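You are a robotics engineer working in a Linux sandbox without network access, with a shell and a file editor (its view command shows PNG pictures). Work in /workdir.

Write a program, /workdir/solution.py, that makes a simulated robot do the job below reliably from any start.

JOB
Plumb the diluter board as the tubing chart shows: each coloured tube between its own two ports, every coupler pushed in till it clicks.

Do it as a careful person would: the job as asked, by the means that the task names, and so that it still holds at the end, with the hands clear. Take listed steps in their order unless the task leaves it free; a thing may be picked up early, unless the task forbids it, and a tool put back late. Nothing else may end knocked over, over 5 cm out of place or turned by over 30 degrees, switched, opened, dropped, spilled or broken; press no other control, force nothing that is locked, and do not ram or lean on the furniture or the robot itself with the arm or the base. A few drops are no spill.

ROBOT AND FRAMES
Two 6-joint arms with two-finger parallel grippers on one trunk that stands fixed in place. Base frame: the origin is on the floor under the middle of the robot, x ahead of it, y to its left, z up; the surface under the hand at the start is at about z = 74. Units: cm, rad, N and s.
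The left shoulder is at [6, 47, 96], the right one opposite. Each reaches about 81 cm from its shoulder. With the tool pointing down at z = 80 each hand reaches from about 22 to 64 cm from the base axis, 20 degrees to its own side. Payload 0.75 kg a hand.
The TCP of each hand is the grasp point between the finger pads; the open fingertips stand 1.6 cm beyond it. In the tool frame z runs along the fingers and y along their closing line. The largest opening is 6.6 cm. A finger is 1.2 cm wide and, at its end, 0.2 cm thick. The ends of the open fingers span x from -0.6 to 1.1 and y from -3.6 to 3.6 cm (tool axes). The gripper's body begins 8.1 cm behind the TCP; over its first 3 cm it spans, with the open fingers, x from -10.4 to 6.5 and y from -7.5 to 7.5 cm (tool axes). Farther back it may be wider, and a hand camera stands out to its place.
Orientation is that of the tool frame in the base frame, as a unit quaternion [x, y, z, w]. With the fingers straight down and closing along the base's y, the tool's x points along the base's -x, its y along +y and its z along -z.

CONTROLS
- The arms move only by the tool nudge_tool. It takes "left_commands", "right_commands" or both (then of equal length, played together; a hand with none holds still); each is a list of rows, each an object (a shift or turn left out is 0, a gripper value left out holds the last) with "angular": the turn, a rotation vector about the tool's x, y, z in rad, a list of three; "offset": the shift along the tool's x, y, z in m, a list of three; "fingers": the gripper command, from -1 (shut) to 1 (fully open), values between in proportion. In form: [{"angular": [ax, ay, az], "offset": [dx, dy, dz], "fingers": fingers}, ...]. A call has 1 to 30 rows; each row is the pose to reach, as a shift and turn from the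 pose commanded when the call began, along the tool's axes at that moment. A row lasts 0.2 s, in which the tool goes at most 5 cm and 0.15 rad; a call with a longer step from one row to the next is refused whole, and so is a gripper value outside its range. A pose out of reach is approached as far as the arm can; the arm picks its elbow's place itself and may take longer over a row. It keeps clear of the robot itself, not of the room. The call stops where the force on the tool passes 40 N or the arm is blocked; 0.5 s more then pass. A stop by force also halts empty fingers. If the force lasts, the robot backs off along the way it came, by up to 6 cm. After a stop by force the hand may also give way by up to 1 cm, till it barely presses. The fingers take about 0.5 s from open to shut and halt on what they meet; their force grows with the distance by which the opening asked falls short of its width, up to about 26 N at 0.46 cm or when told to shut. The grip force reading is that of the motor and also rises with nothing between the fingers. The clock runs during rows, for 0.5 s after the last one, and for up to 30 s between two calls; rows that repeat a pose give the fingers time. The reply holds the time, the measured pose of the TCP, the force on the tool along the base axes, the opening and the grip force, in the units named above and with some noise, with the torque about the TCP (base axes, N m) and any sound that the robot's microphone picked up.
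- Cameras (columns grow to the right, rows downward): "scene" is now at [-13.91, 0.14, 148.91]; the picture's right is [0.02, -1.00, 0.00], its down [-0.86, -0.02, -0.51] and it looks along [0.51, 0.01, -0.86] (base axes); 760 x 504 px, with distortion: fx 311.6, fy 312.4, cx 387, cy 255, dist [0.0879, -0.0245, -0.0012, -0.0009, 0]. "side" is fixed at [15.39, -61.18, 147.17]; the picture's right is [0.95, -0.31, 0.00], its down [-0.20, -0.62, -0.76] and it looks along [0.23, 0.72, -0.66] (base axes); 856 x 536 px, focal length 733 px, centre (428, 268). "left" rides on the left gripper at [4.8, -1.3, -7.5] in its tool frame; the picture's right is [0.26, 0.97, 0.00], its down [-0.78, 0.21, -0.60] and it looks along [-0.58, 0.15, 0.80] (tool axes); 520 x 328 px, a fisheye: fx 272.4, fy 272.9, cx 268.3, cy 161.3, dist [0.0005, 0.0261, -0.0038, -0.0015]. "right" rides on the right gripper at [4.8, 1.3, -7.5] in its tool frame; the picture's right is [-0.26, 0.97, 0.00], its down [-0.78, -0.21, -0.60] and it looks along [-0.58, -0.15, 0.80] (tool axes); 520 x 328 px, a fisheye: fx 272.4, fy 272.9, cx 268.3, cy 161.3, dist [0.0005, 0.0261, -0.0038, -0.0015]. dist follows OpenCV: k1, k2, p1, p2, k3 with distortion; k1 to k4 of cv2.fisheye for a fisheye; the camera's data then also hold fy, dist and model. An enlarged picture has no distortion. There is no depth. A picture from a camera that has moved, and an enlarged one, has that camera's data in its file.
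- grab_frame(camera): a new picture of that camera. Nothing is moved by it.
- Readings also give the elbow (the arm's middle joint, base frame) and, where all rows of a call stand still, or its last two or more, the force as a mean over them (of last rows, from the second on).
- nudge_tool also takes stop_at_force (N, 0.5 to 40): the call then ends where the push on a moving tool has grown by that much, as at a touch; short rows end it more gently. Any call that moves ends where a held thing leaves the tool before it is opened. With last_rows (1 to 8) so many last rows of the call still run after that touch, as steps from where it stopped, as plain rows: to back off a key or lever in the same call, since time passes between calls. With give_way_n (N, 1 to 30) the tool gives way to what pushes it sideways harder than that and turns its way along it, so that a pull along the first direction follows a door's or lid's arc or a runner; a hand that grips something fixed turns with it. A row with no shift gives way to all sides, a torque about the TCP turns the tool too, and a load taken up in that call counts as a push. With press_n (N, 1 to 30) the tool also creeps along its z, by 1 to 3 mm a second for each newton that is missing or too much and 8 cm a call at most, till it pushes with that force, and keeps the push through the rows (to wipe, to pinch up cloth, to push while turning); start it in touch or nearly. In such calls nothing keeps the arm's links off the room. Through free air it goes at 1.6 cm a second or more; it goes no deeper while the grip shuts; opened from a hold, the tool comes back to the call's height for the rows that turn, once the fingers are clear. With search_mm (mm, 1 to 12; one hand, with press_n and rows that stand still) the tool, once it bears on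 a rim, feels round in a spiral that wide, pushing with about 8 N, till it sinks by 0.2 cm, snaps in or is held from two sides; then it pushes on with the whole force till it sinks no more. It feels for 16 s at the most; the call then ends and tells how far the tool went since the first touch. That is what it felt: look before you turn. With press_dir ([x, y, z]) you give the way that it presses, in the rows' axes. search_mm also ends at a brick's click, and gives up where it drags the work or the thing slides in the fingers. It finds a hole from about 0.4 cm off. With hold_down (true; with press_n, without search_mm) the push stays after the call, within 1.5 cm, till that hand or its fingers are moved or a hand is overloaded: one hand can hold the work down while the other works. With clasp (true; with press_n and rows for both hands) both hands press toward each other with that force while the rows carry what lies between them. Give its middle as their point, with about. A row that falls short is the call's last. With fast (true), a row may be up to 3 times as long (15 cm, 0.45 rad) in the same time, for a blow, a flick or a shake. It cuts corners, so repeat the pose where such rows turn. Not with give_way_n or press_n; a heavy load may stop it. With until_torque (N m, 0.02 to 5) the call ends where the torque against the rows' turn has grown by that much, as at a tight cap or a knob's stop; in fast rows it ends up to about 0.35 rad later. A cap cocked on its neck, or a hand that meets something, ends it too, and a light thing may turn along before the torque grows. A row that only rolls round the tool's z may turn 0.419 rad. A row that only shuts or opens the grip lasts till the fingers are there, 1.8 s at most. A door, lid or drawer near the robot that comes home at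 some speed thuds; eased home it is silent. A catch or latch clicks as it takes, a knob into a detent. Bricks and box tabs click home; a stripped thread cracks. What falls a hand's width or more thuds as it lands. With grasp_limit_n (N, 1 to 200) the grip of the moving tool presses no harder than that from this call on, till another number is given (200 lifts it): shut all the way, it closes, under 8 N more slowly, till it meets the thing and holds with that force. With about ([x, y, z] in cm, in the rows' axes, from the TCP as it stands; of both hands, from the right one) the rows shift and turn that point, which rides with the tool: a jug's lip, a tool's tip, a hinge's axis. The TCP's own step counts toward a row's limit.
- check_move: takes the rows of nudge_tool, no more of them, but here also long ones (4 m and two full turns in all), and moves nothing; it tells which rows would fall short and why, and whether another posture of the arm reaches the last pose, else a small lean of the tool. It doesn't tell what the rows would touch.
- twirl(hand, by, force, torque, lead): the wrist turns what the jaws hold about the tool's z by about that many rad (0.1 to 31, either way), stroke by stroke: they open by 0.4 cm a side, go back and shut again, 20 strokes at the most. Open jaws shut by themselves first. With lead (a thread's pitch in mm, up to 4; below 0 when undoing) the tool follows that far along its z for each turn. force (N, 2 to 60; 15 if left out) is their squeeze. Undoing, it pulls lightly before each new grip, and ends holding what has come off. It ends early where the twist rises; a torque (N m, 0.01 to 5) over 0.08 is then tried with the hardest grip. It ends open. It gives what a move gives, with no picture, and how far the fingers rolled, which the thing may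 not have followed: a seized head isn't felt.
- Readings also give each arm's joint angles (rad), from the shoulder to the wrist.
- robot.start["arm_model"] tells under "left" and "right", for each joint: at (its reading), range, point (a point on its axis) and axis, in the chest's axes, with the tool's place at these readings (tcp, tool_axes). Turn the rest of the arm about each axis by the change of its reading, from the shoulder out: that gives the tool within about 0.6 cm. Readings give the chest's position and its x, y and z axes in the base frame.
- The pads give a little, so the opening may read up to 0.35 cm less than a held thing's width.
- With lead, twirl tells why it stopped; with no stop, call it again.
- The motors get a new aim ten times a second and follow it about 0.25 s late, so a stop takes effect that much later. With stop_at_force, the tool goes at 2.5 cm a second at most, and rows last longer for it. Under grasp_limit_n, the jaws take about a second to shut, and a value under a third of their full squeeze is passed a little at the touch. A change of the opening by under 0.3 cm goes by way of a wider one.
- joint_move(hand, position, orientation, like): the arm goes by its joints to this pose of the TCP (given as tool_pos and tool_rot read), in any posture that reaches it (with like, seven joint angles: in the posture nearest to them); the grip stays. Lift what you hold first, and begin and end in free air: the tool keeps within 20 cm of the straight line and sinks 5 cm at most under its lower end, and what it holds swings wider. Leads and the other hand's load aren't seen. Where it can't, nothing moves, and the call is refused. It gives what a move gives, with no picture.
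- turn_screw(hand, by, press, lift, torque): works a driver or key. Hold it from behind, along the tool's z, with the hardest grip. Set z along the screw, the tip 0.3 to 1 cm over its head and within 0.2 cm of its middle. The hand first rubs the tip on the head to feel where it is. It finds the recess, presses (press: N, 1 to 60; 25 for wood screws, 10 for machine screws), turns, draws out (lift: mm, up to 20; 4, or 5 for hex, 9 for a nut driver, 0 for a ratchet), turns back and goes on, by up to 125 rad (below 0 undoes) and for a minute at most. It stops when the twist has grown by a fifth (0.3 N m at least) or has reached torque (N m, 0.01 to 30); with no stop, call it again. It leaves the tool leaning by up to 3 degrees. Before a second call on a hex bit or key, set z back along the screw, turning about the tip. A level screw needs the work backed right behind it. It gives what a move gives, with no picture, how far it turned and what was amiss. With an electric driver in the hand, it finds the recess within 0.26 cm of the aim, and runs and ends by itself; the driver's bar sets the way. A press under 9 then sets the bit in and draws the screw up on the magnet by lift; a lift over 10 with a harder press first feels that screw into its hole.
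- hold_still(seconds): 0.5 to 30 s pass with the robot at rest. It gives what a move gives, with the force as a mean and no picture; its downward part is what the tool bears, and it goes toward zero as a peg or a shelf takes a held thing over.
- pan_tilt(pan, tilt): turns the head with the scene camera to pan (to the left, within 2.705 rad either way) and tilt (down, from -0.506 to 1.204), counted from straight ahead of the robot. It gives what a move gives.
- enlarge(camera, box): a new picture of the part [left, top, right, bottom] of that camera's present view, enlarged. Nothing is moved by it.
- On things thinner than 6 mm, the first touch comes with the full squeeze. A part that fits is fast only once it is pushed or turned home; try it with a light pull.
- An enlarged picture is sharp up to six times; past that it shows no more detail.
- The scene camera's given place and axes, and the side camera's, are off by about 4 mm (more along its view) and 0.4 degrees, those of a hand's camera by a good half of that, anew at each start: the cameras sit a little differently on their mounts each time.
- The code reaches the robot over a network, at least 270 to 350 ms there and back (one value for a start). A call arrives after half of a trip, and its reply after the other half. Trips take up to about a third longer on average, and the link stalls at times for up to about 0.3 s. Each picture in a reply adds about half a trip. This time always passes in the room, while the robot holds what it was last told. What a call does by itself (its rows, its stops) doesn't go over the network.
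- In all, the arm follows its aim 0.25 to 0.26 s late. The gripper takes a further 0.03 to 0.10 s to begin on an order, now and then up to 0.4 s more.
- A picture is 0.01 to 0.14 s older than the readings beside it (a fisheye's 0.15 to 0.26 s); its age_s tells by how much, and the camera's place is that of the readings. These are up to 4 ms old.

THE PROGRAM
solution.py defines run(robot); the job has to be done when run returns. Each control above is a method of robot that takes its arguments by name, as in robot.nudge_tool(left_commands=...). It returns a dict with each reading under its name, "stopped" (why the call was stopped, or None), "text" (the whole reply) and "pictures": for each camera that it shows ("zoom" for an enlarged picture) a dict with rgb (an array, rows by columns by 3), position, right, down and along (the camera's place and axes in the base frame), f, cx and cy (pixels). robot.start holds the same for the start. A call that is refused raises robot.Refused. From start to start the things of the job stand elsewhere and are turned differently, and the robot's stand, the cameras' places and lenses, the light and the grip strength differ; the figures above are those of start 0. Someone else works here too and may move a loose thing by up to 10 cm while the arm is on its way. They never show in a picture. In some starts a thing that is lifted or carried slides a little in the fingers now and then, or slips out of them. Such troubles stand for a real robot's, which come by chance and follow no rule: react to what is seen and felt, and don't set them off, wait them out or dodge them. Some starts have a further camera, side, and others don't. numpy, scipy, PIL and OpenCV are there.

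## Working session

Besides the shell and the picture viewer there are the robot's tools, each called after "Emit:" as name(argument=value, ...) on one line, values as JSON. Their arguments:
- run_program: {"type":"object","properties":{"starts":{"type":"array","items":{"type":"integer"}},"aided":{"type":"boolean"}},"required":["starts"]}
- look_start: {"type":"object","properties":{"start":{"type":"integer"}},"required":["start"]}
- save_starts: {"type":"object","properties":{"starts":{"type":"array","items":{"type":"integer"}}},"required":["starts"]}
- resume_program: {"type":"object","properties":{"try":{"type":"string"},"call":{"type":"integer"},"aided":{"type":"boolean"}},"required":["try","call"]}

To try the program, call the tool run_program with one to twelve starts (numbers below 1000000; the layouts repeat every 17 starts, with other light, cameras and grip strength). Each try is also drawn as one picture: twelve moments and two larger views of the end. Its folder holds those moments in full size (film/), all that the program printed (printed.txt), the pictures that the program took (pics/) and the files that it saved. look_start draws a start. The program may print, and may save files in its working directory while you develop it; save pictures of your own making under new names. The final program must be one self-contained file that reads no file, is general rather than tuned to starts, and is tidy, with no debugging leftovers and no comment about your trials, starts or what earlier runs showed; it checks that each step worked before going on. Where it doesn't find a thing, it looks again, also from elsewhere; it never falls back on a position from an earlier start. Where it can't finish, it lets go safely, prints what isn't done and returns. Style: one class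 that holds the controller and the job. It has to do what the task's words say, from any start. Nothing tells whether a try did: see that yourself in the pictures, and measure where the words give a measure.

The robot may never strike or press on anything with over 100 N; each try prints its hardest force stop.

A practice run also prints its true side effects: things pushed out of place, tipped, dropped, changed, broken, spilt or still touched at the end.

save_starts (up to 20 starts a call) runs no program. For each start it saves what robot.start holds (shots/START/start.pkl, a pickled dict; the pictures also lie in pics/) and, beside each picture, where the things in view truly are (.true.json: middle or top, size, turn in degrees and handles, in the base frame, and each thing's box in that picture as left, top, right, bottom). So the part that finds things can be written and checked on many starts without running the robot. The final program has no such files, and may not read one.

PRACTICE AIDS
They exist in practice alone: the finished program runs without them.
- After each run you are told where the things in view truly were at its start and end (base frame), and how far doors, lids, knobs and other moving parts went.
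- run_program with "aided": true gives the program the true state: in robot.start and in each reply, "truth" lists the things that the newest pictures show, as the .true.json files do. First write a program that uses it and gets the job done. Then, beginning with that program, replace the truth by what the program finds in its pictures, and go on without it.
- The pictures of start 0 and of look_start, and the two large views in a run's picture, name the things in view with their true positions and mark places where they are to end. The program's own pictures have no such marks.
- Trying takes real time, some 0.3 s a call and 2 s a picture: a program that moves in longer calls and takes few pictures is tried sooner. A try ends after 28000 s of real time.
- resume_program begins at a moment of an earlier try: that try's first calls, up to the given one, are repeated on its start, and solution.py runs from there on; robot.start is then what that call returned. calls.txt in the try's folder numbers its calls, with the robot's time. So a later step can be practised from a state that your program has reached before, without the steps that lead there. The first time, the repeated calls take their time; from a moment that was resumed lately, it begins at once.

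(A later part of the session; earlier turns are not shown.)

```bash
cd /workdir && cat src/a_geom.py src/b_vision.py
```

```text
"""Plumb the diluter board as its tubing chart shows.

Lengths are in cm and angles in rad. A pose is a 4 x 4 matrix in the base frame. A coupler is
a pair (centre, axis), its axis pointing from the tube to the steel stem.
"""
import contextlib
import functools
import itertools

import cv2
import numpy as np
from scipy.optimize import linear_sum_assignment
from scipy.spatial import cKDTree
from scipy.spatial.distance import cdist
from scipy.spatial.transform import Rotation

UP = np.array([0.0, 0.0, 1.0])
SIDE = {"left": 1, "right": -1}
TABLE_Z = 74.0

# The board, in its own frame (x away from the robot, y to the left, z as in the base frame).
PORTS = {
    "splitter A": (3.2, 19.0), "splitter B": (-3.2, 19.0),
    "filter in": (4.8, 6.0), "filter out": (4.8, -6.0),
    "capillary in": (-4.4, 12.0), "capillary out": (-4.4, 2.5),
    "valve in": (-4.4, -4.0), "valve out": (-4.4, -12.0),
    "mixer A": (3.2, -19.0), "mixer B": (-3.2, -19.0),
}
PORT_XY = np.array(list(PORTS.values()))
PLATE_X, PLATE_Y, PLATE_Z, PORT_Z = 8.5, 22.5, 75.1, 78.1
RING_RADIUS, RING_HEIGHT, HOLE_RIM = 0.84, 0.04, 0.41


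# ---------------------------------------------------------------- geometry

def unit(vector):
    vector = np.asarray(vector, float)
    return vector / np.maximum(np.linalg.norm(vector, axis=-1, keepdims=True), 1e-12)


def distance(a, b):
    return float(np.linalg.norm(np.subtract(a, b)))


def angle_between(a, b):
    return float(np.arccos(np.clip(unit(a) @ unit(b), -1, 1)))


def level(heading):
    return np.array([np.cos(heading), np.sin(heading), 0.0])


def heading_of(vector):
    return float(np.arctan2(vector[1], vector[0]))


def wrapped(angle):
    return (angle + np.pi) % (2 * np.pi) - np.pi


def turn(rotvec):
    return cv2.Rodrigues(np.asarray(rotvec, float))[0]


def rotvec_of(pose):
    return Rotation.from_matrix(pose[:3, :3]).as_rotvec()


def axes(z, x):
    """The rotation with this z axis whose x axis is nearest to x."""
    z = unit(z)
    x = unit(x - z * np.dot(x, z))
    return np.column_stack([x, np.cross(z, x), z])


def pose_of(position, rotation):
    pose = np.eye(4)
    pose[:3, :3], pose[:3, 3] = rotation, position
    return pose


def shifted(pose, shift):
    return pose_of(pose[:3, 3] + shift, pose[:3, :3])


def inverse(pose):
    return pose_of(-pose[:3, :3].T @ pose[:3, 3], pose[:3, :3].T)


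def carry(pose, points):
    return np.asarray(points, float) @ pose[:3, :3].T + pose[:3, 3]


def straight(start, end, stride=3.0, swing=0.1):
    """Evenly spaced poses from start (left out) to end."""
    shift, spin = end[:3, 3] - start[:3, 3], rotvec_of(inverse(start) @ end)
    count = int(max(np.linalg.norm(shift) / stride, np.linalg.norm(spin) / swing)) + 1
    return [pose_of(start[:3, 3] + shift * part, start[:3, :3] @ turn(spin * part))
            for part in np.arange(1, count + 1) / count]


# ---------------------------------------------------------------- the arms

UPPER_ARM, FOREARM, HAND = np.hypot(30, 6), 30.0, 20.0
ELBOW_OFFSET = np.arctan2(6, 30)
FLANGE = np.array([[0.0, 0, 1], [0, 1, 0], [-1, 0, 0]])
JOINTS_LOW = np.array([-2.9, -1.7, 0.15, -2.85, 0.25, -2.9])
JOINTS_HIGH = np.array([2.9, 1.17, 2.95, 2.85, 2.1, 2.9])
STIFFNESS = np.array([8e3, 21e3, 16e3, 13e3, 17e3, 2e3])        # N cm per rad
PLAY = np.array([0.002, 0.013, 0.006, 0.006, 0.004, 0.002])     # each joint's lag from friction
MOST_TRIM = np.array([0.015, 0.012, 0.015, 0.02, 0.015, 0.03])


def shoulder(hand):
    return np.array([6.0, 47.0 * SIDE[hand], 96.0])


def tool_at(hand, joints):
    """Forward kinematics."""
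    sign = -SIDE[hand]
    swivel = turn([0, 0, sign * joints[0]])
    elbow = shoulder(hand) + swivel @ turn([0, joints[1] + ELBOW_OFFSET, 0]) @ UP * UPPER_ARM
    forearm = swivel @ turn([0, joints[1] + joints[2] - np.pi / 2, 0])
    flange = (forearm @ turn([sign * joints[3], 0, 0]) @ turn([0, joints[4], 0])
              @ turn([sign * joints[5], 0, 0]))
    return pose_of(elbow + forearm[:, 0] * FOREARM + flange[:, 0] * HAND, flange @ FLANGE)


def joints_for(hand, pose):
    """Inverse kinematics, elbow up and wrist unflipped; beyond reach the arm is stretched."""
    sign = -SIDE[hand]
    wrist = pose[:3, 3] - pose[:3, 2] * HAND - shoulder(hand)
    span = np.linalg.norm(wrist)
    swivel, rise = heading_of(wrist), np.arcsin(wrist[2] / span)
    difference = UPPER_ARM ** 2 - FOREARM ** 2
    upper = rise + np.arccos(np.clip((span ** 2 + difference) / (2 * UPPER_ARM * span), -1, 1))
    fore = np.arccos(np.clip((span ** 2 - difference) / (2 * FOREARM * span), -1, 1)) - rise
    lift = np.pi / 2 - upper - ELBOW_OFFSET
    rest = (turn([0, 0, swivel]) @ turn([0, fore, 0])).T @ pose[:3, :3] @ FLANGE.T
    return np.array([sign * swivel, lift, fore + np.pi / 2 - lift,
                     sign * np.arctan2(rest[1, 0], -rest[2, 0]),
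                     np.arccos(np.clip(rest[0, 0], -1, 1)),
                     sign * np.arctan2(rest[0, 1], rest[0, 2])])


def sag(hand, joints):
    """How far each joint gives under the arm's weight."""
    reach = distance(tool_at(hand, joints)[:2, 3], shoulder(hand)[:2])
    return np.array([0, 0.00047 * (reach - 9), 0.0063, 0, 0, 0])


def yielding(hand, joints, point, forces):
    """How far the soft joints must be led to make a point of the tool bear with these forces."""
    levers = [carry(tool_at(hand, joints + nudge), point) - carry(tool_at(hand, joints), point)
              for nudge in np.eye(6) * 1e-4]
    return np.asarray(forces) @ np.transpose(levers) * 1e4 / STIFFNESS


# ---------------------------------------------------------------- cameras

def camera_pose(picture):
    left, _, right = np.linalg.svd(
        np.column_stack([picture["right"], picture["down"], picture["along"]]))
    return pose_of(picture["position"], left @ right)


def project(picture, points):
    """Pixels of base-frame points, as the picture would show them without distortion."""
    local = carry(picture["view"], points)
    depth = np.maximum(local[..., 2:], 0.1)
    return local[..., :2] / depth * picture["f"] + [picture["cx"], picture["cy"]]


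def sight(picture, pixels):
    """Unit directions, in the base frame, in which the camera sees these pixels."""
    flat = (np.asarray(pixels, float) - [picture["cx"], picture["cy"]]) / picture["f"]
    local = np.concatenate([flat, np.ones_like(flat[..., :1])], axis=-1)
    return unit(local @ picture["view"][:3, :3])


def at_height(picture, pixels, z):
    rays = sight(picture, pixels)
    return picture["eye"] + rays * (z - picture["eye"][2]) / rays[..., 2:]


def sample(image, pixels):
    return cv2.remap(image, pixels.astype(np.float32), None, cv2.INTER_LINEAR,
                     borderMode=cv2.BORDER_REPLICATE)


# ---------------------------------------------------------------- looking

HUES = {"blue": 220, "green": 139, "red": 2, "yellow": 47}
COLOURS = (*HUES, "black")


def ramp(values, zero, one):
    return np.clip((values - zero) / (one - zero), 0, 1)


def grey_cast(rgb):
    """The colour that this camera gives to the grey things that fill most of its view."""
    pixels = cv2.blur(rgb.astype(np.float32), (5, 5))[::4, ::4].reshape(-1, 3)
    pixels = pixels[(pixels.min(axis=1) > 35) & (pixels.max(axis=1) < 245)]
    return np.median(pixels / pixels.mean(axis=1, keepdims=True), axis=0)


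def develop(shot, place, cast=None):
    """An enlarged picture, taken from this place, with its colour cast taken out."""
    cast = grey_cast(shot["rgb"]) if cast is None else cast
    rgb = cv2.GaussianBlur((shot["rgb"] / cast / 255).astype(np.float32), (0, 0), 0.7)
    value = rgb.max(axis=2)
    return {"rgb": rgb, "hsv": cv2.cvtColor(rgb, cv2.COLOR_RGB2HSV), "cast": cast,
            "shade": np.log(value + 0.03) + 0.6 * (value - rgb.min(axis=2)) / (value + 0.1),
            "eye": place[:3, 3], "view": inverse(place),
            "f": shot["f"], "cx": shot["cx"], "cy": shot["cy"]}


def disc(radius):
    return cv2.getStructuringElement(cv2.MORPH_ELLIPSE, (2 * int(radius) + 1,) * 2)


def likeness(picture, colour, depth):
    """For each pixel, from 0 to 1, how much it looks like a tube of this colour at this depth."""
    hue, saturation, value = cv2.split(picture["hsv"])
    if colour in HUES:
        off_hue = np.abs((hue - HUES[colour] + 180) % 360 - 180)
        slack = 10 if colour == "yellow" else 24
        return ramp(off_hue, slack, slack / 2) * ramp(saturation, 0.3, 0.5)
    scale = picture["f"] / depth
    around = cv2.morphologyEx(cv2.medianBlur(value, 5), cv2.MORPH_CLOSE,
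                              np.ones((2 * int(2.2 * scale) + 1,) * 2, np.uint8))
    dark = ramp(value / (around + 0.01), 0.6, np.interp(scale, (15, 25), (0.42, 0.28)))
    dark = cv2.morphologyEx(dark, cv2.MORPH_CLOSE, disc(4))
    return dark * ramp(saturation * value / (around + 0.01), 0.25, 0.12)


def cover(picture, bodies):
    """A mask of what these convex bodies, each a set of points, hide in the picture."""
    mask = np.zeros(picture["shade"].shape, np.uint8)
    for points in bodies:
        pixels = np.clip(project(picture, points), -9999, 9999).astype(np.int32)
        cv2.fillConvexPoly(mask, cv2.convexHull(pixels), 1)
    return mask.astype(np.float32)


def scattered(spread, count):
    return np.random.default_rng(0).uniform(-1, 1, (int(count), len(spread))) * spread


def climb(score, trials, step, rounds=10):
    """The best parameters, and their score, found by scattering ever closer round the best."""
    random = np.random.default_rng(0)
    for _ in range(rounds):
        best = trials[np.argsort(-score(trials))[:8]]
        scatter = random.normal(size=(len(best), 40, len(step))) * step
        trials = np.concatenate([best, (best[:, None] + scatter).reshape(-1, len(step))])
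        step = step * 0.8
    scores = score(trials)
    return trials[scores.argmax()], float(scores.max())


def fit_edges(picture, outline, start, spread, reach, hidden=None):
    """Lay a model's outline on the picture's edges, keeping within spread of start.

    outline(parameters) gives points and their outward directions. Returns the parameters and
    the share of the points in view that ended on an edge."""
    spread = np.asarray(spread, float)
    parameters = np.array(start, float)
    height, width = picture["shade"].shape
    for window in np.geomspace(max(reach, 2.5), 2.5, 6):
        points, outward = outline(parameters)
        pixels = project(picture, points)
        normals = unit(project(picture, points + 0.01 * outward) - pixels)
        steps = np.arange(-np.ceil(window) - 1, np.ceil(window) + 1.1, 0.25)
        across = pixels[:, None] + steps[:, None] * normals[:, None]
        sideways = normals[:, None, ::-1] * [1, -1]
        profile = sum(sample(picture["rgb"], across + side * sideways) for side in (-1.5, 0, 1.5))
        slope = np.linalg.norm(profile[:, 8:] - profile[:, :-8], axis=2)
        slope /= profile.mean(axis=(1, 2))[:, None] + 0.15
        steps = steps[4:-4]
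        peak = (slope * np.exp(-0.5 * (steps / window) ** 2)).argmax(axis=1)
        strength = slope[np.arange(len(peak)), peak]
        crest = np.maximum(slope - 0.6 * strength[:, None], 0)
        crest *= np.abs(steps - steps[peak][:, None]) < 2
        misses = (crest * steps).sum(axis=1) / (crest.sum(axis=1) + 1e-9)
        seen = ((pixels > 2) & (pixels < [width - 3, height - 3])).all(axis=1)
        if hidden is not None:
            seen &= sample(hidden, pixels[None])[0] < 0.5
        trust = seen * ramp(strength, 0.06, 0.3)
        gradient = np.column_stack([
            ((project(picture, outline(parameters + nudge)[0]) - pixels) * normals).sum(axis=1)
            for nudge in np.diag(spread * 1e-3)]) * 1e3
        change = np.zeros(len(spread))
        for scale in (window, window / 2, window / 4):
            weights = 2 * trust / (1 + ((misses - gradient @ change) / scale) ** 2) ** 2
            change = np.linalg.solve(
                gradient.T * weights @ gradient + np.eye(len(spread)),
                gradient.T @ (weights * misses) - (parameters - start) / spread)
        parameters = parameters + change * spread
    on_edge = (np.abs(misses - gradient @ change) < 1.2) & (trust > 0.2)
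    return parameters, on_edge.sum() / max(seen.sum(), 0.4 * len(seen))


# A coupler's profile, as (place along its axis, radius).
BARREL, STEM, TIP = 0.74, 0.32, 2.1
FRONT_RIM = np.array([(0.62, BARREL), (0.7, 0.66)])
REAR_RIM = np.array([(-1.7, BARREL), (-TIP, 0.49)])
TIP_RIM = np.array([(1.8, STEM), (TIP, 0.17)])


def silhouette(eye, centres, axis, stem=False):
    """Points on the outlines of couplers seen from eye, and the outward direction at each."""
    to_eye = eye - centres
    along = (to_eye * axis).sum(axis=-1, keepdims=True)
    away = np.maximum(np.linalg.norm(to_eye - along * axis, axis=-1, keepdims=True), 1.5)
    sideways = np.cross(axis, to_eye) / away
    lengthways = axis * np.linalg.norm(to_eye, axis=-1, keepdims=True) / away
    sides = [(place, BARREL) for place in np.linspace(-1.6, 0.55, 12)]
    ends = [(FRONT_RIM, 1, (0.4, 0.46, 0.52, 0.58)), (REAR_RIM, -1, (0.37, 0.44))]
    if stem:
        sides += [(place, STEM) for place in np.linspace(1.1, 1.7, 4)]
        ends += [(FRONT_RIM, 1, (0.05, 0.15, 0.25, 0.63)), (TIP_RIM, 1, (0.03, 0.09))]
    points, outward = [], []
    for place, radius in sides:
        for sign in (1, -1):
            points.append(centres + place * axis
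                          + sign * sideways * radius / np.sqrt(1 - (radius / away) ** 2))
            outward.append(sign * sideways)
    for rim, end, offsets in ends:
        for offset in offsets:
            bulge = np.sqrt(rim[:, 1] ** 2 - offset ** 2) * np.sign(end * (rim[:, 0] - along))
            places = along + (rim[:, 0] - along) * away / (away - bulge)
            place = end * (end * places).max(axis=-1, keepdims=True)
            for sign in (1, -1):
                points.append(centres + place * axis + sign * offset * sideways)
                outward.append(end * lengthways)
    return np.stack(points, axis=-2), np.stack(outward, axis=-2)


def coupler_scores(picture, like, centres, axis, gap, hidden=None):
    """How well couplers at these places match the likeness image: 1 at best, 0 for no match."""
    def look(points):
        pixels = project(picture, points)
        seen = 1 if hidden is None else 1 - sample(hidden, pixels)
        return sample(like, pixels) * seen + 0.3 * (1 - seen)

    points, outward = silhouette(picture["eye"], centres, axis)
    contrast = look(points - gap * outward) - look(points + gap * outward)
    spine = look(centres[:, None] + np.array([-3.0, -2.5, -1.5, -0.7, 0.1, 1.7])[:, None]
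                 * axis[:, None])
    return 0.7 * contrast.mean(axis=1) + spine @ [0.075, 0.075, 0.05, 0.05, 0.05, -0.15]


def edge_scores(picture, centres, axis, gap, hidden):
    """How much the picture changes across the outlines of couplers at these places, up to 1."""
    points, outward = silhouette(picture["eye"], centres, axis, stem=True)
< truncated lines 358-361 >
...en, project(picture, points))
    return (np.tanh(4 * change) * seen + 0.5 * (1 - seen)).mean(axis=1)


def fit_coupler(picture, colour, centre, axis, reach, lean, hidden, pinch=None):
    """Find a coupler within reach (cm) and lean (rad) of a guess in a close picture.

    pinch is the closing line of the fingers if they hold it. Returns its centre and axis, how
    well its colour matches and how much of its outline lies on edges, both from 0 to 1."""
    depth = distance(centre, picture["eye"])
    like = likeness(picture, colour, depth)
    sideways = np.cross(axis, centre - picture["eye"]) if pinch is None else pinch
    shifts = axes(sideways, centre - picture["eye"])
    tilts = axes(axis, sideways)[:, :2]
    spread = np.array([min(reach, 2.0), reach, reach, lean, lean])
    step, slack = np.array([0.4, 0.15, 0.15, 0.08, 0.1]), np.array([0.6, 0.2, 0.2, 0.1, 0.15])
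    if pinch is not None:
        spread[2:4] = step[2:4] = slack[2:4] = 0.03, 0.015

    def placed(parameters):
        return (centre + parameters[..., :3] @ shifts.T,
                unit(axis + parameters[..., 3:] @ tilts.T))

    def score(gap, edges):
        return lambda trials: (
            coupler_scores(picture, like, *placed(trials), max(gap, 0.1), hidden)
            + (edges and edges * edge_scores(picture, *placed(trials), gap, hidden))
            - 0.02 * ((trials / spread) ** 2).sum(axis=1))

    def outline(parameters):
        return silhouette(picture["eye"], *placed(parameters), stem=True)

    def refined(start, slack, bonus=0.0):
        fine, on_edge = fit_edges(picture, outline, start, slack, 0.06 * picture["f"] / depth, hidden)
        return on_edge + bonus, on_edge, fine

    fits = [] if pinch is None else [refined(np.zeros(5), slack * [1, 1, 1, 1, 0.3], 0.12)]
    if not fits or fits[0][1] < 0.85:
        rough, _ = climb(score(0.25, 0), scattered(spread, 400 + 1500 * reach ** 2), step, 6)
        seeds = [[rough, 0 * rough]]
        if lean > 0.5:
            seeds += [[climb(score(0.25, 0), [*rough[:4], tilt] + scattered(step * [4, 4, 4, 3, 0], 900),
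                             step * [1, 1, 1, 1, 0], 3)[0]] for tilt in (-1.4, -0.55, 0, 0.55, 1.4)]
        for guesses in seeds:
            near = np.concatenate([guess + scattered(step * 1.5, 1500) for guess in guesses])
            rough, _ = climb(score(0.07, 2), near, step / 2, 8)
            rough, _ = climb(score(0.035, 3), rough[None], step / 4, 6)
            found = placed(rough)[1]
            oddness = (ramp(found[2], 0.15, 0.6) + angle_between(found, axis) / 3) * (pinch is None)
            fits += [refined(rough + [0, 0, 0, 0, tilt], slack, -0.3 * (abs(tilt) + oddness))
                     for tilt in (0, 0.1, -0.1)]
    _, on_edge, fine = max(fits, key=lambda fit: fit[0])
    match = coupler_scores(picture, like, *placed(fine[None]), 0.12, hidden)[0]
    return *placed(fine), match, on_edge


def coupler_cover(picture, centre, axis):
    """A mask of what this coupler hides."""
    frame = pose_of(centre, axes(axis, centre - picture["eye"]))
    return cover(picture, [carry(frame, np.concatenate([circle(radius + 0.04, 16) + place * UP
                                                        for place in places]))
                           for radius, places in ((BARREL, (-1.8, 0.7)), (STEM, (0.7, 2.0)))])


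def circle(radius, count):
    angles = np.arange(count) * 2 * np.pi / count
    return radius * np.column_stack([np.cos(angles), np.sin(angles), np.zeros(count)])


def ring_contrast(picture, centres, radius, hidden=None):
    """How much paler than a port's ring, at each of these places, a circle of this radius is."""
    pale, dark = (project(picture, centres[:, None] + circle(size, 16)) for size in (radius, 0.64))
    contrast = np.tanh(2 * (sample(picture["shade"], pale) - sample(picture["shade"], dark)))
    if hidden is None:
        return contrast.mean(axis=1)
    seen = 1 - np.maximum(sample(hidden, pale), sample(hidden, dark))
    return (contrast * seen).sum(axis=1) / np.maximum(seen.sum(axis=1), 10)


def ring_scores(picture, centres, hidden=None):
    return ring_contrast(picture, centres, RING_RADIUS + 0.18, hidden)


def fit_port(picture, centre, reach, hidden, neighbours=()):
    """Find a port within reach of a guess: (centre, normal), or None.

    A port is a dark ring on a paler block, with a bright rim round its hole. A ring that
    could as well be one of the neighbours is passed over."""
    frame = axes(centre - picture["eye"], UP)
    spread = np.array([0.7, 1, 1]) * reach
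    rim, ray = circle(1, 64), frame[:, 2]
    wall = RING_HEIGHT * (rim @ ray < 0)[:, None]

    def score(trials):
        centres = centre + trials @ frame.T
        return (ring_scores(picture, centres, hidden)
                + 0.4 * ring_contrast(picture, centres, HOLE_RIM, hidden)
                - 0.03 * ((trials / spread) ** 2).sum(axis=1))

    def outline(parameters):
        tilt = turn([*parameters[3:], 0])
        return (centre + frame @ parameters[:3] + (RING_RADIUS * rim - wall * UP) @ tilt.T,
                unit(np.cross(ray, np.cross(UP, rim) @ tilt.T)))

    trials = scattered(spread, 600 + 2500 * reach ** 2)
    for _ in range(4):
        rough, _ = climb(score, trials, np.array([0.06, 0.1, 0.5]))
        fine, on_edge = fit_edges(picture, outline, [*rough, 0, 0], [0.2, 0.2, 1.0, 0.06, 0.06],
                                  0.1 * picture["f"] / distance(centre, picture["eye"]), hidden)
        found = centre + frame @ fine[:3]
        bright_rim = ring_contrast(picture, found[None], HOLE_RIM, hidden)[0]
        dark_ring = ring_scores(picture, found[None], hidden)[0]
        leeway = min([reach + 1.5] + [distance(found[:2], other[:2]) - 1 for other in neighbours])
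        if (2 * on_edge + dark_ring + bright_rim > (2.4 if bright_rim > 0.08 else 2.7)
                and distance(found[:2], centre[:2]) < leeway):
            return found, turn([*fine[3:], 0]) @ UP
        trials = trials[np.linalg.norm(trials[:, :2] - rough[:2], axis=1) > 0.4 * min(reach, 2)]
    return None


def board_pose(parameters):
    return pose_of([parameters[0], parameters[1], 0], turn([0, 0, parameters[2]]))


def find_board(picture):
    """The board's pose, from the pattern of its ten rings, and how clearly they show."""
    cell = 0.25
    xs, ys = np.arange(25, 80, cell), np.arange(-45, 45, cell)
    grid = np.stack(np.meshgrid(xs, ys, [PORT_Z], indexing="ij"), axis=-1)[:, :, 0]
    rings = np.stack([ring_scores(picture, row) for row in grid]).astype(np.float32)

    def score(trials):
        places = (trials[:, :1] + 1j * trials[:, 1:2]
                  + np.exp(1j * trials[:, 2:]) * (PORT_XY @ [1, 1j]))
        cells = np.stack([places.imag - ys[0], places.real - xs[0]], axis=-1) / cell
        return sample(rings, cells).mean(axis=1)

    peaks = np.argwhere((rings == cv2.dilate(rings, disc(4))) & (rings > 0.25))
    peaks = peaks[np.argsort(-rings[tuple(peaks.T)])[:80]]
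    if len(peaks) < 5:
        return np.eye(4), 0.0
    trials = np.array([[*(grid[tuple(peak)][:2] - turn([0, 0, yaw])[:2, :2] @ port), yaw]
                       for peak in peaks for port in PORT_XY[4:8]
                       for yaw in np.arange(-0.6, 0.61, 0.02)])
    best, match = climb(score, trials, np.array([0.15, 0.15, 0.01]))
    return board_pose(best), match


def finger_points(opening, sign, back, x, y):
    """Points of a finger, back from its end: x from -1 to 1 across it, y from 0 to 1 outward."""
    back, x, y = np.broadcast_arrays(back, x, y)
    thickness = (1 - y) * 0.088 * back + y * (0.17 + 0.29 * back)
    return np.stack([x * (0.55 + 0.27 * back), sign * (opening / 2 + thickness), 1.6 - back], axis=-1)


def finger_cover(picture, tool, opening):
    corners = np.meshgrid([0, 6.0], [-1, 1], [0, 1])
    return cover(picture, [carry(tool, finger_points(opening, sign, *corners).reshape(-1, 3))
                           for sign in (1, -1)])


def fit_fingers(picture, tool, opening):
    """How far the fingers seem to lie from their place, in tool axes, and how sure that is."""
    back, across = np.linspace(0.15, 1.6, 10), np.linspace(-0.75, 0.75, 10)
    points = np.concatenate([finger_points(opening, sign, *edge) for sign in (1, -1)
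                             for edge in ((back, 1, 1), (back, -1, 0), (0, across, 0))])
    outward = np.repeat(unit([direction for sign in (1, -1) for direction in
                              ((1, 0.3 * sign, 0.8), (0, -sign, 0), (0, -sign, 0))]), 10, axis=0)

    def score(trials):
        outside, inside = (sample(picture["shade"], project(
            picture, carry(tool, points + gap * outward + trials[:, None]))) for gap in (0.1, -0.1))
        return np.tanh(2 * (outside - inside)).mean(axis=1)

    rough, _ = climb(score, scattered([1, 1, 1], 4000), np.full(3, 0.1))
    return fit_edges(picture, lambda shift: (carry(tool, points + shift), outward @ tool[:3, :3].T),
                     rough, np.full(3, 0.3), 0.06 * picture["f"] / 10)


def thick_spots(like, radius, count):
    """Pixels in the middle of the thickest patches of a likeness image, the thickest first."""
    mean = cv2.GaussianBlur(like, (0, 0), 0.6 * radius)
    spots = np.argwhere((mean == cv2.dilate(mean, disc(2 * radius))) & (mean > 0.35))
    kept = []
    for spot in spots[np.argsort(-mean[tuple(spots.T)])][:50 * count]:
        if len(kept) < count and all(distance(spot[::-1], other) > 2 * radius for other in kept):
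            kept.append(spot[::-1].astype(float))
    return kept


def read_chart(picture, board):
    """The two ports of each colour, as the dots on the chart behind the board show; or None."""
    hue, saturation, _ = cv2.split(cv2.blur(picture["hsv"], (5, 5)))
    field = (np.abs(hue - 42) < 14) & (saturation > 0.14) & (saturation < 0.42)
    field = field * (1 - cover(picture, [carry(board, [(x, y, z) for x in (-60, 9) for y in (-40, 40)
                                                       for z in (TABLE_Z, 75.5)])]))
    field = cv2.morphologyEx(field.astype(np.uint8), cv2.MORPH_OPEN, disc(2))
    contours, _ = cv2.findContours(field, cv2.RETR_EXTERNAL, cv2.CHAIN_APPROX_SIMPLE)
    if not contours:
        return None
    sheet = cv2.fillConvexPoly(np.zeros(field.shape, np.float32),
                               cv2.convexHull(max(contours, key=cv2.contourArea)), 1)
    depth = distance(carry(board, [18, 0, 87]), picture["eye"])
    dots = [dot for colour in COLOURS for dot in
            thick_spots(likeness(picture, colour, depth) * sheet, 0.7 * picture["f"] / depth, 2)]
    if len(dots) != len(PORTS):
        return None
    dots, pattern = np.array(dots), -PORT_XY[:, ::-1]
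    scaled = [(points - points.mean(axis=0)) / points.std(axis=0) * pattern.std(axis=0)
              for points in (dots, pattern)]
    _, order = linear_sum_assignment(cdist(*scaled, "sqeuclidean"))
    mapping, _ = cv2.findHomography(dots, pattern[order])
    if mapping is None or np.abs(
            cv2.perspectiveTransform(dots[None], mapping)[0] - pattern[order]).max() > 1.2:
        return None
    names = np.array(list(PORTS))[order].reshape(-1, 2).tolist()
    return dict(zip(COLOURS, names))


def floor_under(board, point):
    x, y, _ = carry(inverse(board), point)
    return PLATE_Z if abs(x) < PLATE_X - 0.3 and abs(y) < PLATE_Y - 0.3 else TABLE_Z


def resting_height(axis):
    """How high a coupler's centre is above what it lies or stands on."""
    sink = np.abs(axis[..., 2])
    return np.maximum(TIP * sink, 0.6 * sink + BARREL * np.sqrt(1 - sink ** 2))


def strand_score(like, start, toward, scale, length, swing):
    """How well a tube leaves the pixel start in about this direction, from 0 to 1.

    scale is the number of pixels to a cm."""
    def look(points):
        return sample(like, np.stack([points.real, points.imag], axis=-1))

    offsets, bends = np.meshgrid(np.linspace(-swing, swing, 21), np.linspace(-0.3, 0.3, 25))
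    steps = 0.5 * scale * np.exp(1j * (heading_of(toward) + offsets.reshape(-1, 1)
                                       + bends.reshape(-1, 1) * np.arange(0, length, 0.5)))
    line = complex(*start) + np.cumsum(steps, axis=1)
    beside = (look(line + 1.6j * steps) + look(line - 1.6j * steps)) / 2
    return float((look(line) - beside).mean(axis=1).max())


def end_score(picture, like, centre, axis):
    """0 where a tube leaves this coupler's rear and none its front; less where it isn't so."""
    rear, front = project(picture, [centre - TIP * axis, centre + 0.7 * axis])
    scale = picture["f"] / distance(centre, picture["eye"])
    return 0.3 * (strand_score(like, rear, rear - front, scale, 7, 0.7) - 1
                  - strand_score(like, front, front - rear, scale, 4, 1.2))


def resting_coupler(picture, like, board, pixel, outward_from=None):
    """The coupler that best explains a thick patch of the overview, and its score.

    It lies flat, or stands on its tip if its tube arches over from the port outward_from."""
    below = at_height(picture, pixel, 76.0)
    floor = floor_under(board, below)

    def placed(trials):
        heading, dip = trials[..., 2], np.clip(trials[..., 3], 0, 1.5)
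        axis = np.stack([np.cos(heading) * np.cos(dip), np.sin(heading) * np.cos(dip),
                         -np.sin(dip)], axis=-1)
        height = floor + resting_height(axis) - 0.7 * axis[..., 2]
        return at_height(picture, pixel + trials[..., :2], height[..., None]) + 0.7 * axis, axis

    def score(trials):
        centres, axis = placed(trials)
        if outward_from is None:
            oddness = np.abs(axis[:, 2])
        else:
            usual = 0.6 * unit((centres - outward_from) * [1, 1, 0]) - 0.8 * UP
            oddness = 0.5 * np.linalg.norm(axis - usual, axis=1)
        end_on = ramp(np.abs(axis @ sight(picture, pixel)), 0.9, 1.0)
        return coupler_scores(picture, like, centres, axis, 0.2) - 0.15 * oddness - 0.3 * end_on

    scale = picture["f"] / distance(picture["eye"], below)
    trials = np.random.default_rng(0).uniform([-0.5 * scale, -0.5 * scale, -np.pi, -0.5],
                                              [0.5 * scale, 0.5 * scale, np.pi, 1.4], (1000, 4))
    step = np.array([0.15 * scale, 0.15 * scale, 0.15, 0.15])
    best, _ = climb(score, trials, step, 5)
    fits = [climb(score, best + [[0, 0, flip, 0]], step / 2, 5) for flip in (0, np.pi)]
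    return max(((placed(fit), match + end_score(picture, like, *placed(fit))) for fit, match in fits),
               key=lambda fit: fit[1])


def upright_coupler(picture, like, centre):
    """The coupler that stands in a port with its centre near this place, and its score."""
    def score(shifts):
        return (coupler_scores(picture, like, centre + shifts, np.tile(-UP, (len(shifts), 1)), 0.2)
                - 0.1 * (shifts ** 2).sum(axis=1))

    shift, match = climb(score, scattered([0.5, 0.5, 0.5], 200), np.full(3, 0.1), 3)
    return (centre + shift, -UP), match
```

```bash
cd /workdir && cat src/c_plan.py && sed -n 1,330p src/d_job.py
```

```text
# ---------------------------------------------------------------- shapes and ways

GRIP_ANGLE = np.radians(52)     # between the fingers and a coupler that is to be plugged in
FINGER_CORNER = np.array([0.55, 0.0, 1.6])
NECK = 3.4                      # from a coupler's centre to where its tube can be gripped instead
HELD_WIDTH, PICK_OPENING, WIDE_OPENING = 1.3, 2.7, 5.0
SEATED_Z, HOVER_Z = 78.85, 82.8
STANDOFF = 0.65                 # of a tube's length: how far a loose end stands from an upright one
LONGEST_TUBE = 45.0
DECK_X, DECK_Z = 17.7, 84.1     # the arms keep out of what is behind and below this edge
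TABLE_TOP = (-31, 11), (-42, 27.5)      # in the board's frame
OVERHANG = (-33, 11), (-42, 38)         # where a coloured end may hang; black is lost on the floor

# The board's parts, as (x from, x to, y from, y to, top).
BOARD_PARTS = np.array(
    [(-PLATE_X, PLATE_X, -PLATE_Y, PLATE_Y, PLATE_Z), (-5.5, 5.2, 17.3, 20.7, PORT_Z),
     (-5.5, 5.2, -20.7, -17.3, PORT_Z), (3.2, 6.4, -4.6, 4.6, 78.4),
     (-5.4, -3.4, -12.0, 12.0, 77.3), (-5.3, -3.5, -8.9, -7.1, 79.2),
     (-0.5, 0.5, 20.7, 23.0, 77.2), (-0.5, 0.5, -23.0, -20.7, 77.2)]
    + [(x - 2.0, x + 1.4, y - 1.5, y + 1.5, PORT_Z) for x, y in PORT_XY if abs(y) < 15])
KNOB = (-4.4, -8.0)


def box_points(low, high, spacing=1.5):
    """Points all over the surface of a box."""
    lines = [np.linspace(a, b, int(np.ceil((b - a) / spacing)) + 1) for a, b in zip(low, high)]
    points = np.stack(np.meshgrid(*lines), axis=-1).reshape(-1, 3)
    return points[((points == low) | (points == high)).any(axis=1)]


@functools.cache
def gripper_points(opening):
    """The surface of a gripper, its cameras and its wrist, in the tool frame."""
    grid = np.meshgrid([0, 0.5, 1, 1.6, 2.4, 3.4, 4.5, 5.6, 6.8, 8], [-1, 0, 1], [0, 1])
    fingers = [finger_points(opening, sign, *grid).reshape(-1, 3) for sign in (1, -1)]
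    return np.concatenate(fingers + [
        box_points((-3.5, -7.5, -10.4), (2.6, 7.5, -8.0)),
        box_points((3.0, -2.4, -11.0), (6.3, 2.4, -7.0)),
        box_points((-11.2, -2.2, -13.8), (-5.0, 2.2, -9.6), 2.1),
        box_points((-3.5, -3.5, -23.0), (3.5, 3.5, -11.0), 2.4)])


@functools.cache
def gripper_tree(opening):
    return cKDTree(gripper_points(opening))


def solid_gaps(points, parts):
    """How far points in the board's frame are from the table, the chart and these parts."""
    x, y, z = np.moveaxis(points, -1, 0)
    gaps = np.minimum(z - TABLE_Z, 11.5 + 0.35 * (z - TABLE_Z) - x)
    low = z < parts[:, 4].max() + 2
    x, y, z = x[low, None], y[low, None], z[low, None]
    beyond = np.stack([np.maximum(parts[:, 0] - x, x - parts[:, 1]),
                       np.maximum(parts[:, 2] - y, y - parts[:, 3]), z - parts[:, 4]])
    outside = np.linalg.norm(np.maximum(beyond, 0), axis=0) + np.minimum(beyond.max(axis=0), 0)
    gaps[low] = np.minimum(gaps[low], outside.min(axis=1))
    return gaps


def arch(first, second, length):
    """Points along a tube whose couplers' centres are this far apart when it lies straight."""
    part = np.linspace(0, 1, 25)[:, None]
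    (start, leave), (end, arrive) = [(centre - TIP * axis, -axis) for centre, axis in (first, second)]
    for handle in np.arange(1.0, length):
        curve = ((1 - part) ** 3 * start + 3 * (1 - part) ** 2 * part * (start + handle * leave)
                 + 3 * (1 - part) * part ** 2 * (end + handle * arrive) + part ** 3 * end)
        if np.linalg.norm(np.diff(curve, axis=0), axis=1).sum() > length - 2 * TIP:
            break
    return curve


def grasp_pose(centre, axis, inward, angle, aside):
    """The tool's pose on a coupler, the fingers coming in along inward, at angle to its axis.

    The coupler lies aside from the middle between the fingers. Their ends stay well behind the
    barrel's front, which has to reach the port."""
    rotation = axes(np.cos(angle) * axis + np.sin(angle) * inward, axis)
    standing = ramp(abs(axis[2]), 0.2, 0.6)
    lowest = max(np.cos(angle), 0) * 2 * FINGER_CORNER[0] + 1.2 * abs(rotation[2, 1]) * (1 - standing)
    depth = 0.57 - lowest + 0.25 * standing
    corner = centre - 0.15 * axis + depth * inward - aside * rotation[:, 1]
    return pose_of(corner - rotation @ FINGER_CORNER, rotation)


def neck_of(held):
    """How far behind the usual place the fingers have this coupler."""
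    return float((held[0] - FINGER_CORNER) @ held[1]) - 0.15


def backed_off(grasp, back):
    """The pose from which the fingers slide onto a coupler."""
    return shifted(grasp, back * unit(UP - 2 * grasp[:3, 2]))


def posed(held, centre, axis, inward):
    """The tool's pose that has the held coupler at this place, the fingers coming along inward."""
    rotation = axes(axis, inward) @ axes(held[1], UP).T
    return pose_of(centre - rotation @ held[0], rotation)


def moved(pose, coupler):
    return carry(pose, coupler[0]), pose[:3, :3] @ coupler[1]


def standing_at(place, port):
    """A loose coupler that stands on its tip at this place, its tube arching over from the port."""
    axis = 0.6 * unit((place - port) * [1, 1, 0]) - 0.8 * UP
    return np.array([*place[:2], TABLE_Z + resting_height(axis)]), axis


def along_line(stops, count):
    """Evenly spaced points on the line through these stops."""
    run = np.concatenate([[0], np.cumsum(np.linalg.norm(np.diff(stops, axis=0), axis=1) + 1e-6)])
    marks = np.linspace(0, run[-1], count)
    return np.column_stack([np.interp(marks, run, column) for column in np.transpose(stops)])


def swing_onto(direction, goal):
    """The least turn, as a rotation vector, that takes one direction onto another."""
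    return unit(np.cross(direction, goal)) * angle_between(direction, goal)


def tilt_and_yaw(start, end):
    """The turn from one pose to another, as a tilt (a level rotation vector) and then a yaw."""
    rotation = end[:3, :3] @ start[:3, :3].T
    tilt = swing_onto(rotation[2], UP)
    return tilt, heading_of(rotation @ turn(tilt)[0])


def carrying(start, point, stops, tilt, yaw, timing):
    """Tool poses that take a point of the tool by the stops, while it tilts and yaws.

    timing gives the shares of the way at which tilting, then yawing, begin and end."""
    stops = np.array([carry(start, point), *stops])
    rate = np.linalg.norm(tilt) / (timing[1] - timing[0]) + abs(yaw) / (timing[3] - timing[2])
    count = int(max(np.linalg.norm(np.diff(stops, axis=0), axis=1).sum() / 2, rate / 0.09)) + 2
    path = []
    for share, place in zip(np.linspace(0, 1, count), along_line(stops, count)):
        rotation = (turn(UP * yaw * ramp(share, *timing[2:]))
                    @ turn(tilt * ramp(share, *timing[:2])) @ start[:3, :3])
        path.append(pose_of(place - rotation @ point, rotation))
    return path[1:]


def trailed(loose, stops, length, standoff):
    """Where a tube's loose end comes to rest when the other goes by the stops.

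    standoff is the share of the tube's length that the ends are then apart at the most."""
    loose = loose[:2]
    for share, held in zip(np.linspace(0, 1, 40), along_line(stops, 40)[:, :2]):
        reach = length * (1 - (1 - standoff) * ramp(share, 0, 0.5))
        loose = held + unit(loose - held) * np.clip(distance(loose, held), 0.85 * reach, reach)
    return np.array([*loose, TABLE_Z + BARREL])


# ---------------------------------------------------------------- the job

TIMINGS = ((0.05, 0.55, 0.35, 1.0), (0.05, 0.95, 0.05, 0.95), (0.45, 1.0, 0.0, 0.6))
SHIFT_ANGLES = np.radians([52, 70, 90, 115])
SHIFT_COST = 2.5
BLOCKED_FORCE = 12.0            # N, upward on a hand that has landed on something
TRIES_PER_TUBE = (11, 16, 20)    # after the first, second and last round of the tubes


class Plumber:
    """Finds the board, the chart and the tubes, and plugs the couplers in one at a time.

    Places are those that the scene camera sees; drift is what each arm's readings add to them.
    A held coupler is given in the tool frame.
    """

    def __init__(self, robot):
        self.robot = robot
        self.readings = dict(robot.start)
        self.lenses = robot.start["pictures"]
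        self.drift = {hand: np.zeros(3) for hand in SIDE}
        self.command = dict.fromkeys(SIDE)
        self.lead = {hand: np.zeros(6) for hand in SIDE}
        self.trim = {hand: np.zeros(6) for hand in SIDE}
        self.mount = {hand: inverse(self.tool(hand)) @ camera_pose(self.lenses[hand])
                      for hand in SIDE}
        self.cast = {}
        self.head = None
        self.board = None
        self.chart = {}
        self.seated = {}
        self.loose = {colour: [] for colour in COLOURS}
        self.lying = {colour: np.zeros((0, 3)) for colour in COLOURS}
        self.length = dict.fromkeys(COLOURS, 24.0)
        self.held = None
        self.clicked = False
        self.failures = []
        self.phantoms = {colour: [] for colour in COLOURS}
        self.shifts = dict.fromkeys(COLOURS, 0)

    # ------------------------------------------------------------ moving

    def call(self, control, **arguments):
        reply = getattr(self.robot, control)(**arguments)
        self.readings.update(reply)
        self.clicked |= "snap" in reply["text"]
        return reply

    def tool(self, hand):
        return pose_of(self.readings[f"{hand}_tool_pos"] - self.drift[hand],
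                       Rotation.from_quat(self.readings[f"{hand}_tool_rot"]).as_matrix())

    def opening(self, hand):
        return self.readings[f"{hand}_grip_width"]

    def joints(self, hand, pose):
        return joints_for(hand, shifted(pose, self.drift[hand]))

    def take_over(self, hand):
        """Command the arm to where it is, so that the relative moves that follow add up truly."""
        joints = self.joints(hand, self.tool(hand))
        pose = self.command[hand] = tool_at(hand, joints - sag(hand, joints))
        with contextlib.suppress(self.robot.Refused):
            self.call("joint_move", hand=hand, position=list(pose[:3, 3]),
                      orientation=list(Rotation.from_matrix(pose[:3, :3]).as_quat()),
                      like=list(self.readings[f"{hand}_joint angles"]))

    def drive(self, hand, targets, opening=None, loads=0):
        """Take the joints through the targets, each led by its lag. False if the arm was stopped.

        loads, one for each target, lead the joints further so that the tool bears on something."""
        aims = []
        for before, target in zip([self.joints(hand, self.tool(hand)), *targets], targets):
            self.lead[hand] = np.where(np.abs(target - before) > 8e-4,
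                                       np.sign(target - before) * PLAY, self.lead[hand])
            aims.append(target + self.lead[hand] + self.trim[hand] - sag(hand, target))
        poses = [tool_at(hand, aim) for aim in np.add(aims, loads)]
        while poses:
            if self.command[hand] is None:
                self.take_over(hand)
            poses = [pose for start, end in itertools.pairwise([self.command[hand], *poses])
                     for pose in straight(start, end, 4.8, 0.12)]
            steps = list(itertools.takewhile(
                lambda step: np.linalg.norm(rotvec_of(step)) < 2.0,
                [inverse(self.command[hand]) @ pose for pose in poses[:30]]))
            rows = [{"offset": list(step[:3, 3] / 100), "angular": list(rotvec_of(step))}
                    for step in steps]
            if opening is not None:
                rows[0]["fingers"] = opening / 3.3 - 1
            try:
                reply = self.call("nudge_tool", **{f"{hand}_commands": rows})
            except self.robot.Refused:
                return False
            self.command[hand], poses = poses[len(rows) - 1], poses[len(rows):]
            if reply["stopped"] or "out of reach" in reply["text"]:
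                self.command[hand] = None
            if reply["stopped"]:
                return False
        return True

    def follow(self, hand, path, opening=None):
        """A long move, with time to settle at its end. False if it was stopped."""
        self.trim[hand] = np.zeros(6)
        return self.drive(hand, [self.joints(hand, pose) for pose in [*path, path[-1]]], opening)

    def slide(self, hand, shift):
        """A short, straight move. False if it was stopped."""
        path = straight(self.tool(hand), shifted(self.tool(hand), shift), 1.2)
        return self.drive(hand, [self.joints(hand, pose) for pose in path])

    def miss(self, hand, goal, onward):
        """How far the tool is from the goal; the way in which it will go on counts little."""
        offset = self.tool(hand)[:3, 3] - goal[:3, 3]
        return distance(offset, 0.6 * (offset @ onward) * onward)

    def ease(self, hand, goal, onward, within, opening=None):
        """Bring the tool to within this distance of the goal. False if it can't get there.

        Each joint runs up to the goal the way in which it will go on, so that its friction is
        the same every time, and what is left over is made up for in the next run-up."""
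        path = straight(self.tool(hand), shifted(goal, -0.5 * onward), 1.2)
        if self.strain(hand, [*path, goal], slack=0.09) == np.inf:
            return False
        target = self.joints(hand, goal)
        step = self.joints(hand, shifted(goal, 0.5 * onward)) - target
        run_up = np.copysign(np.maximum(np.abs(step), 0.004), step)
        way = [self.joints(hand, pose) for pose in path[:-1]]
        for _ in range(4):
            way += [target - share * run_up for share in (1, 1, 0.65, 0.3, 0, 0)]
            if not self.drive(hand, way, opening):
                return False
            if self.readings[f"{hand}_contact_force"][2] > BLOCKED_FORCE or self.command[hand] is None:
                break
            left, way = target - self.joints(hand, self.tool(hand)), []
            self.trim[hand] = np.clip(self.trim[hand] + 0.65 * left, -MOST_TRIM, MOST_TRIM)
            if self.miss(hand, goal, onward) < within:
                break
        return self.miss(hand, goal, onward) < 1.0

    def push(self, hand, shift, forces):
        """Shift the held coupler, then make its tip bear with each of these forces in turn."""
        tool = self.tool(hand)
        targets = [self.joints(hand, pose) for pose in straight(tool, shifted(tool, shift), 0.2)]
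        loads = yielding(hand, targets[-1], self.held[0] + TIP * self.held[1],
                         [np.zeros(3)] * len(targets) + list(forces))
        return self.drive(hand, targets + targets[-1:] * len(forces), loads=loads)

    def grip(self, hand, opening):
        self.call("nudge_tool", **{f"{hand}_commands": [{"fingers": opening / 3.3 - 1}]})

    def travel(self, hand, goal, opening=WIDE_OPENING):
        """Take the empty hand to a pose by its joints, over whatever is in the way."""
        first, last = self.joints(hand, self.tool(hand)), self.joints(hand, goal)
        count = int(np.abs(last - first).max() / 0.09) + 12
        shares = np.linspace(0, 1, count)[1:, None]
        tubes, ways = self.arches(), []
        for hop, wait in ((0, 0), (0.15, 0), (0.2, 0.15), (0.35, 0.2), (0.5, 0.25)):
            joints = first + (last - first) * ramp(shares, wait, 1 - wait)
            joints[:, 1:2] -= hop * ramp(np.minimum(shares, 1 - shares), 0, 0.25)
            path = [shifted(tool_at(hand, row), -self.drift[hand]) for row in joints]
            crowding = self.crowding(hand, path[1:-1], opening, tubes, room=2.0)
            ways.append((min(crowding, 100 - 2 * hop) + hop, path))
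            if crowding == 0:
                break
        return self.follow(hand, min(ways, key=lambda way: way[0])[1], opening)

    def park(self, hand):
        """Take the hand out of the scene camera's view of the table."""
        goal = pose_of([28, 45 * SIDE[hand], 102], axes(-UP, level(np.pi)))
        for _ in range(3):
            if distance(self.tool(hand)[:3, 3], goal[:3, 3]) < 5 or self.travel(hand, goal):
                break
            self.slide(hand, 4 * UP)
        self.command[hand] = None

    # ------------------------------------------------------------ looking

    def look(self, camera, place, points):
        """An enlarged picture of these points by a camera that is now at this place."""
        lens = self.lenses[camera]
        local = unit(carry(inverse(place), points))
        off_axis = np.arccos(local[:, 2:])
        radius = off_axis if lens.get("model") == "fisheye" else np.tan(off_axis)
        pixels = unit(local[:, :2] + 1e-9) * radius * lens["f"] + [lens["cx"], lens["cy"]]
        size = np.array(lens["rgb"].shape[1::-1])
        low = np.clip(pixels.min(axis=0), 0, size - 60)
        high = np.clip(pixels.max(axis=0), low + 60, size)
        shot = self.call("enlarge", camera=camera,
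                         box=[int(edge) for edge in (*low, *high)])["pictures"]["zoom"]
        picture = develop(shot, place, self.cast.get(camera))
        self.cast[camera] = picture["cast"]
        return picture

    def hand_look(self, hand, points, margin):
        """A picture of these points by the hand's camera, and a mask of the fingers in it."""
        place = self.tool(hand) @ self.mount[hand]
        corners = np.array([(x, y, 0) for x in (-1, 1) for y in (-1, 1)]) @ place[:3, :3].T
        around = np.reshape(points, (-1, 1, 3)) + margin * corners
        picture = self.look(hand, place, around.reshape(-1, 3))
        return picture, finger_cover(picture, self.tool(hand), self.opening(hand))

    def aim_head(self, pan, tilt):
        self.call("pan_tilt", pan=pan, tilt=tilt)
        self.head = camera_pose(self.call("grab_frame", camera="scene")["pictures"]["scene"])

    def scene_look(self, frame, xs, ys, zs):
        return self.look("scene", self.head, carry(frame, list(itertools.product(xs, ys, zs))))

    def find_board_and_chart(self):
        for pan, tilt in ((0, 0.85), (0.15, 0.75), (-0.15, 0.95), (0, 0.7)):
            self.cast.pop("scene", None)
            self.aim_head(pan, tilt)
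            board, match = find_board(self.scene_look(np.eye(4), (28, 72), (-40, 40), [TABLE_Z]))
            if match > 0.3:
                self.board = board
                self.chart = read_chart(self.scene_look(board, [17], (-32, 32), (70, 104)), board)
                if self.chart:
                    return True
        return False

    def port(self, name, z=PORT_Z):
        return carry(self.board, [*PORTS[name], z])

    def calibrate(self, hand):
        """Set the hand's camera by its fingers, and the arm's drift by two rings on the board."""
        rings = [self.port(name) for name, (_, y) in PORTS.items() if y * SIDE[hand] > 15]
        middle = np.mean(rings, axis=0)
        toward = heading_of(middle - shoulder(hand))
        fingers_seen = False
        for height, ahead, swing in ((7, 1.5, 0), (9, -1, 0.4), (9, 3, -0.4), (13, 0, 0), (11, -2, -0.8)):
            self.travel(hand, pose_of(middle + height * UP + ahead * level(toward + swing),
                                      axes(-UP, -level(toward + swing))), 3.6)
            if not fingers_seen:
                tool = self.tool(hand)
                picture, _ = self.hand_look(hand, carry(tool, [0, 0, 0.5]), 4.0)
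                shift, on_edge = fit_fingers(picture, tool, self.opening(hand))
                fingers_seen = on_edge > 0.6
                self.mount[hand] = shifted(self.mount[hand], -shift * fingers_seen)
            picture, hidden = self.hand_look(hand, rings, 5.0)
            guess, _ = climb(lambda trials: sum(ring_scores(picture, ring + trials) for ring in rings),
                             scattered([4, 4, 3], 20000), np.full(3, 0.15))
            fits = [fit_port(picture, ring + guess, 0.6, hidden) for ring in rings]
            if fingers_seen and all(fits):
                self.drift[hand] += np.mean([fit[0] for fit in fits], axis=0) - middle
                return True
        return False

    def anchor(self, colour):
        """The centre of this tube's coupler that is already plugged in, or None."""
        ports = [name for name in self.chart[colour] if name in self.seated]
        return self.port(ports[0], SEATED_Z) if ports else None

    def open_ports(self, colour):
        return [name for name in self.chart[colour] if name not in self.seated]

    def on_board(self, points, margin=0.2):
        """Whether these points are over the board, or behind it."""
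        x, y, _ = np.moveaxis(carry(inverse(self.board), points), -1, 0)
        return (x > -PLATE_X - margin) & (np.abs(y) < PLATE_Y + margin)

    def spot(self, picture, colour, hidden=0):
        """What looks like a coupler of this colour in a picture of the table: (coupler, score)."""
        depth = distance(at_height(picture, np.array(picture["shade"].shape[::-1]) / 2, 76),
                         picture["eye"])
        field = itertools.product(*(OVERHANG if colour in HUES else TABLE_TOP), [TABLE_Z])
        like = likeness(picture, colour, depth) * (1 - hidden)
        like *= cover(picture, [carry(self.board, list(field))])
        others = np.max([likeness(picture, other, depth) for other in HUES if other != colour], axis=0)
        clear = cv2.erode(like, np.ones((2, 2))) * (cv2.dilate(others, disc(4)) < 0.3)
        pixels = np.argwhere(clear > 0.7)[::3, ::-1]
        points = at_height(picture, pixels.reshape(-1, 2), 74.5)
        if self.anchor(colour) is None:
            self.lying[colour] = np.concatenate([self.lying[colour], points[~self.on_board(points)]])
        upright = [upright_coupler(picture, like, self.port(name, SEATED_Z + 0.7))
                   for name in PORTS if name not in self.seated]
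        found = [(coupler, match + 0.1 + end_score(picture, like, *coupler))
                 for coupler, match in upright if match > 0.6]
        if colour == "black":
            like = like * (1 - cover(picture, [carry(self.board, [*place, z] + circle(1.1, 12))
                                               for place in (*PORT_XY, KNOB) for z in (PORT_Z, 79)]))
        found += [resting_coupler(picture, like, self.board, pixel, self.anchor(colour))
                  for pixel in thick_spots(like, 0.7 * picture["f"] / depth, 12)]
        if self.anchor(colour) is not None:
            plugged = self.anchor(colour) - picture["eye"]
            found = [(coupler, match) for coupler, match in found if distance(plugged, 0)
                     * angle_between(coupler[0] - picture["eye"], plugged) > 3]
        return [(coupler, match - 0.15 * self.on_board(coupler[0])) for coupler, match in found]

    def believe(self, colour, sightings):
        """Take the likeliest of these sightings for the tube's loose couplers."""
        def credit(sighting):
            (centre, _), match = sighting
            return match - 0.2 * sum(distance(centre, place) < 3 for place in self.phantoms[colour])

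        anchor, kept = self.anchor(colour), []
        for coupler, match in sorted(sightings, key=credit, reverse=True):
            ends = [centre for (centre, _), _ in kept] + ([] if anchor is None else [anchor])
            if match > 0.4 and len(ends) < 2 and all(
                    4 < distance(coupler[0], end) < LONGEST_TUBE for end in ends):
                kept.append((coupler, match))
        self.loose[colour] = [coupler for coupler, _ in kept]
        if len(kept) == 2 and min(match for _, match in kept) > 0.47:
            span = distance(*(centre for centre, _ in self.loose[colour]))
            self.length[colour] = max(self.length[colour], span)

    def survey(self):
        """Check the plugged couplers, and find the loose ones, in a fresh overview."""
        picture = self.scene_look(self.board, (-31, 16), (-42, 31), [TABLE_Z])
        for name, colour in list(self.seated.items()):
            seat = self.port(name, SEATED_Z)
            barrel = project(picture, seat + 0.9 * UP + scattered([0.4, 0.4, 0.6], 100))
            like = likeness(picture, colour, distance(seat, picture["eye"]))
            if sample(like, barrel[None]).mean() < 0.05:
                del self.seated[name]
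        for colour in COLOURS:
            self.lying[colour] = np.zeros((0, 3))
            self.believe(colour, self.spot(picture, colour) if self.open_ports(colour) else [])

    def search(self, colour):
        """Look over the table for this tube with the hands' cameras, and plan from what they see."""
        sightings = []
        for hand, ys in (("left", (18, 0)), ("right", (-16, -32))):
            for x, y in itertools.product((-22, -3), ys):
                middle = carry(self.board, [x, y, TABLE_Z])
                toward = level(heading_of(middle - shoulder(hand)))
                pose = pose_of(middle + 22 * UP - 4 * toward, axes(-UP - 0.3 * toward, -toward))
                if self.strain(hand, [pose]) < np.inf and self.travel(hand, pose, 6.6):
                    picture, hidden = self.hand_look(hand, middle, 14)
```

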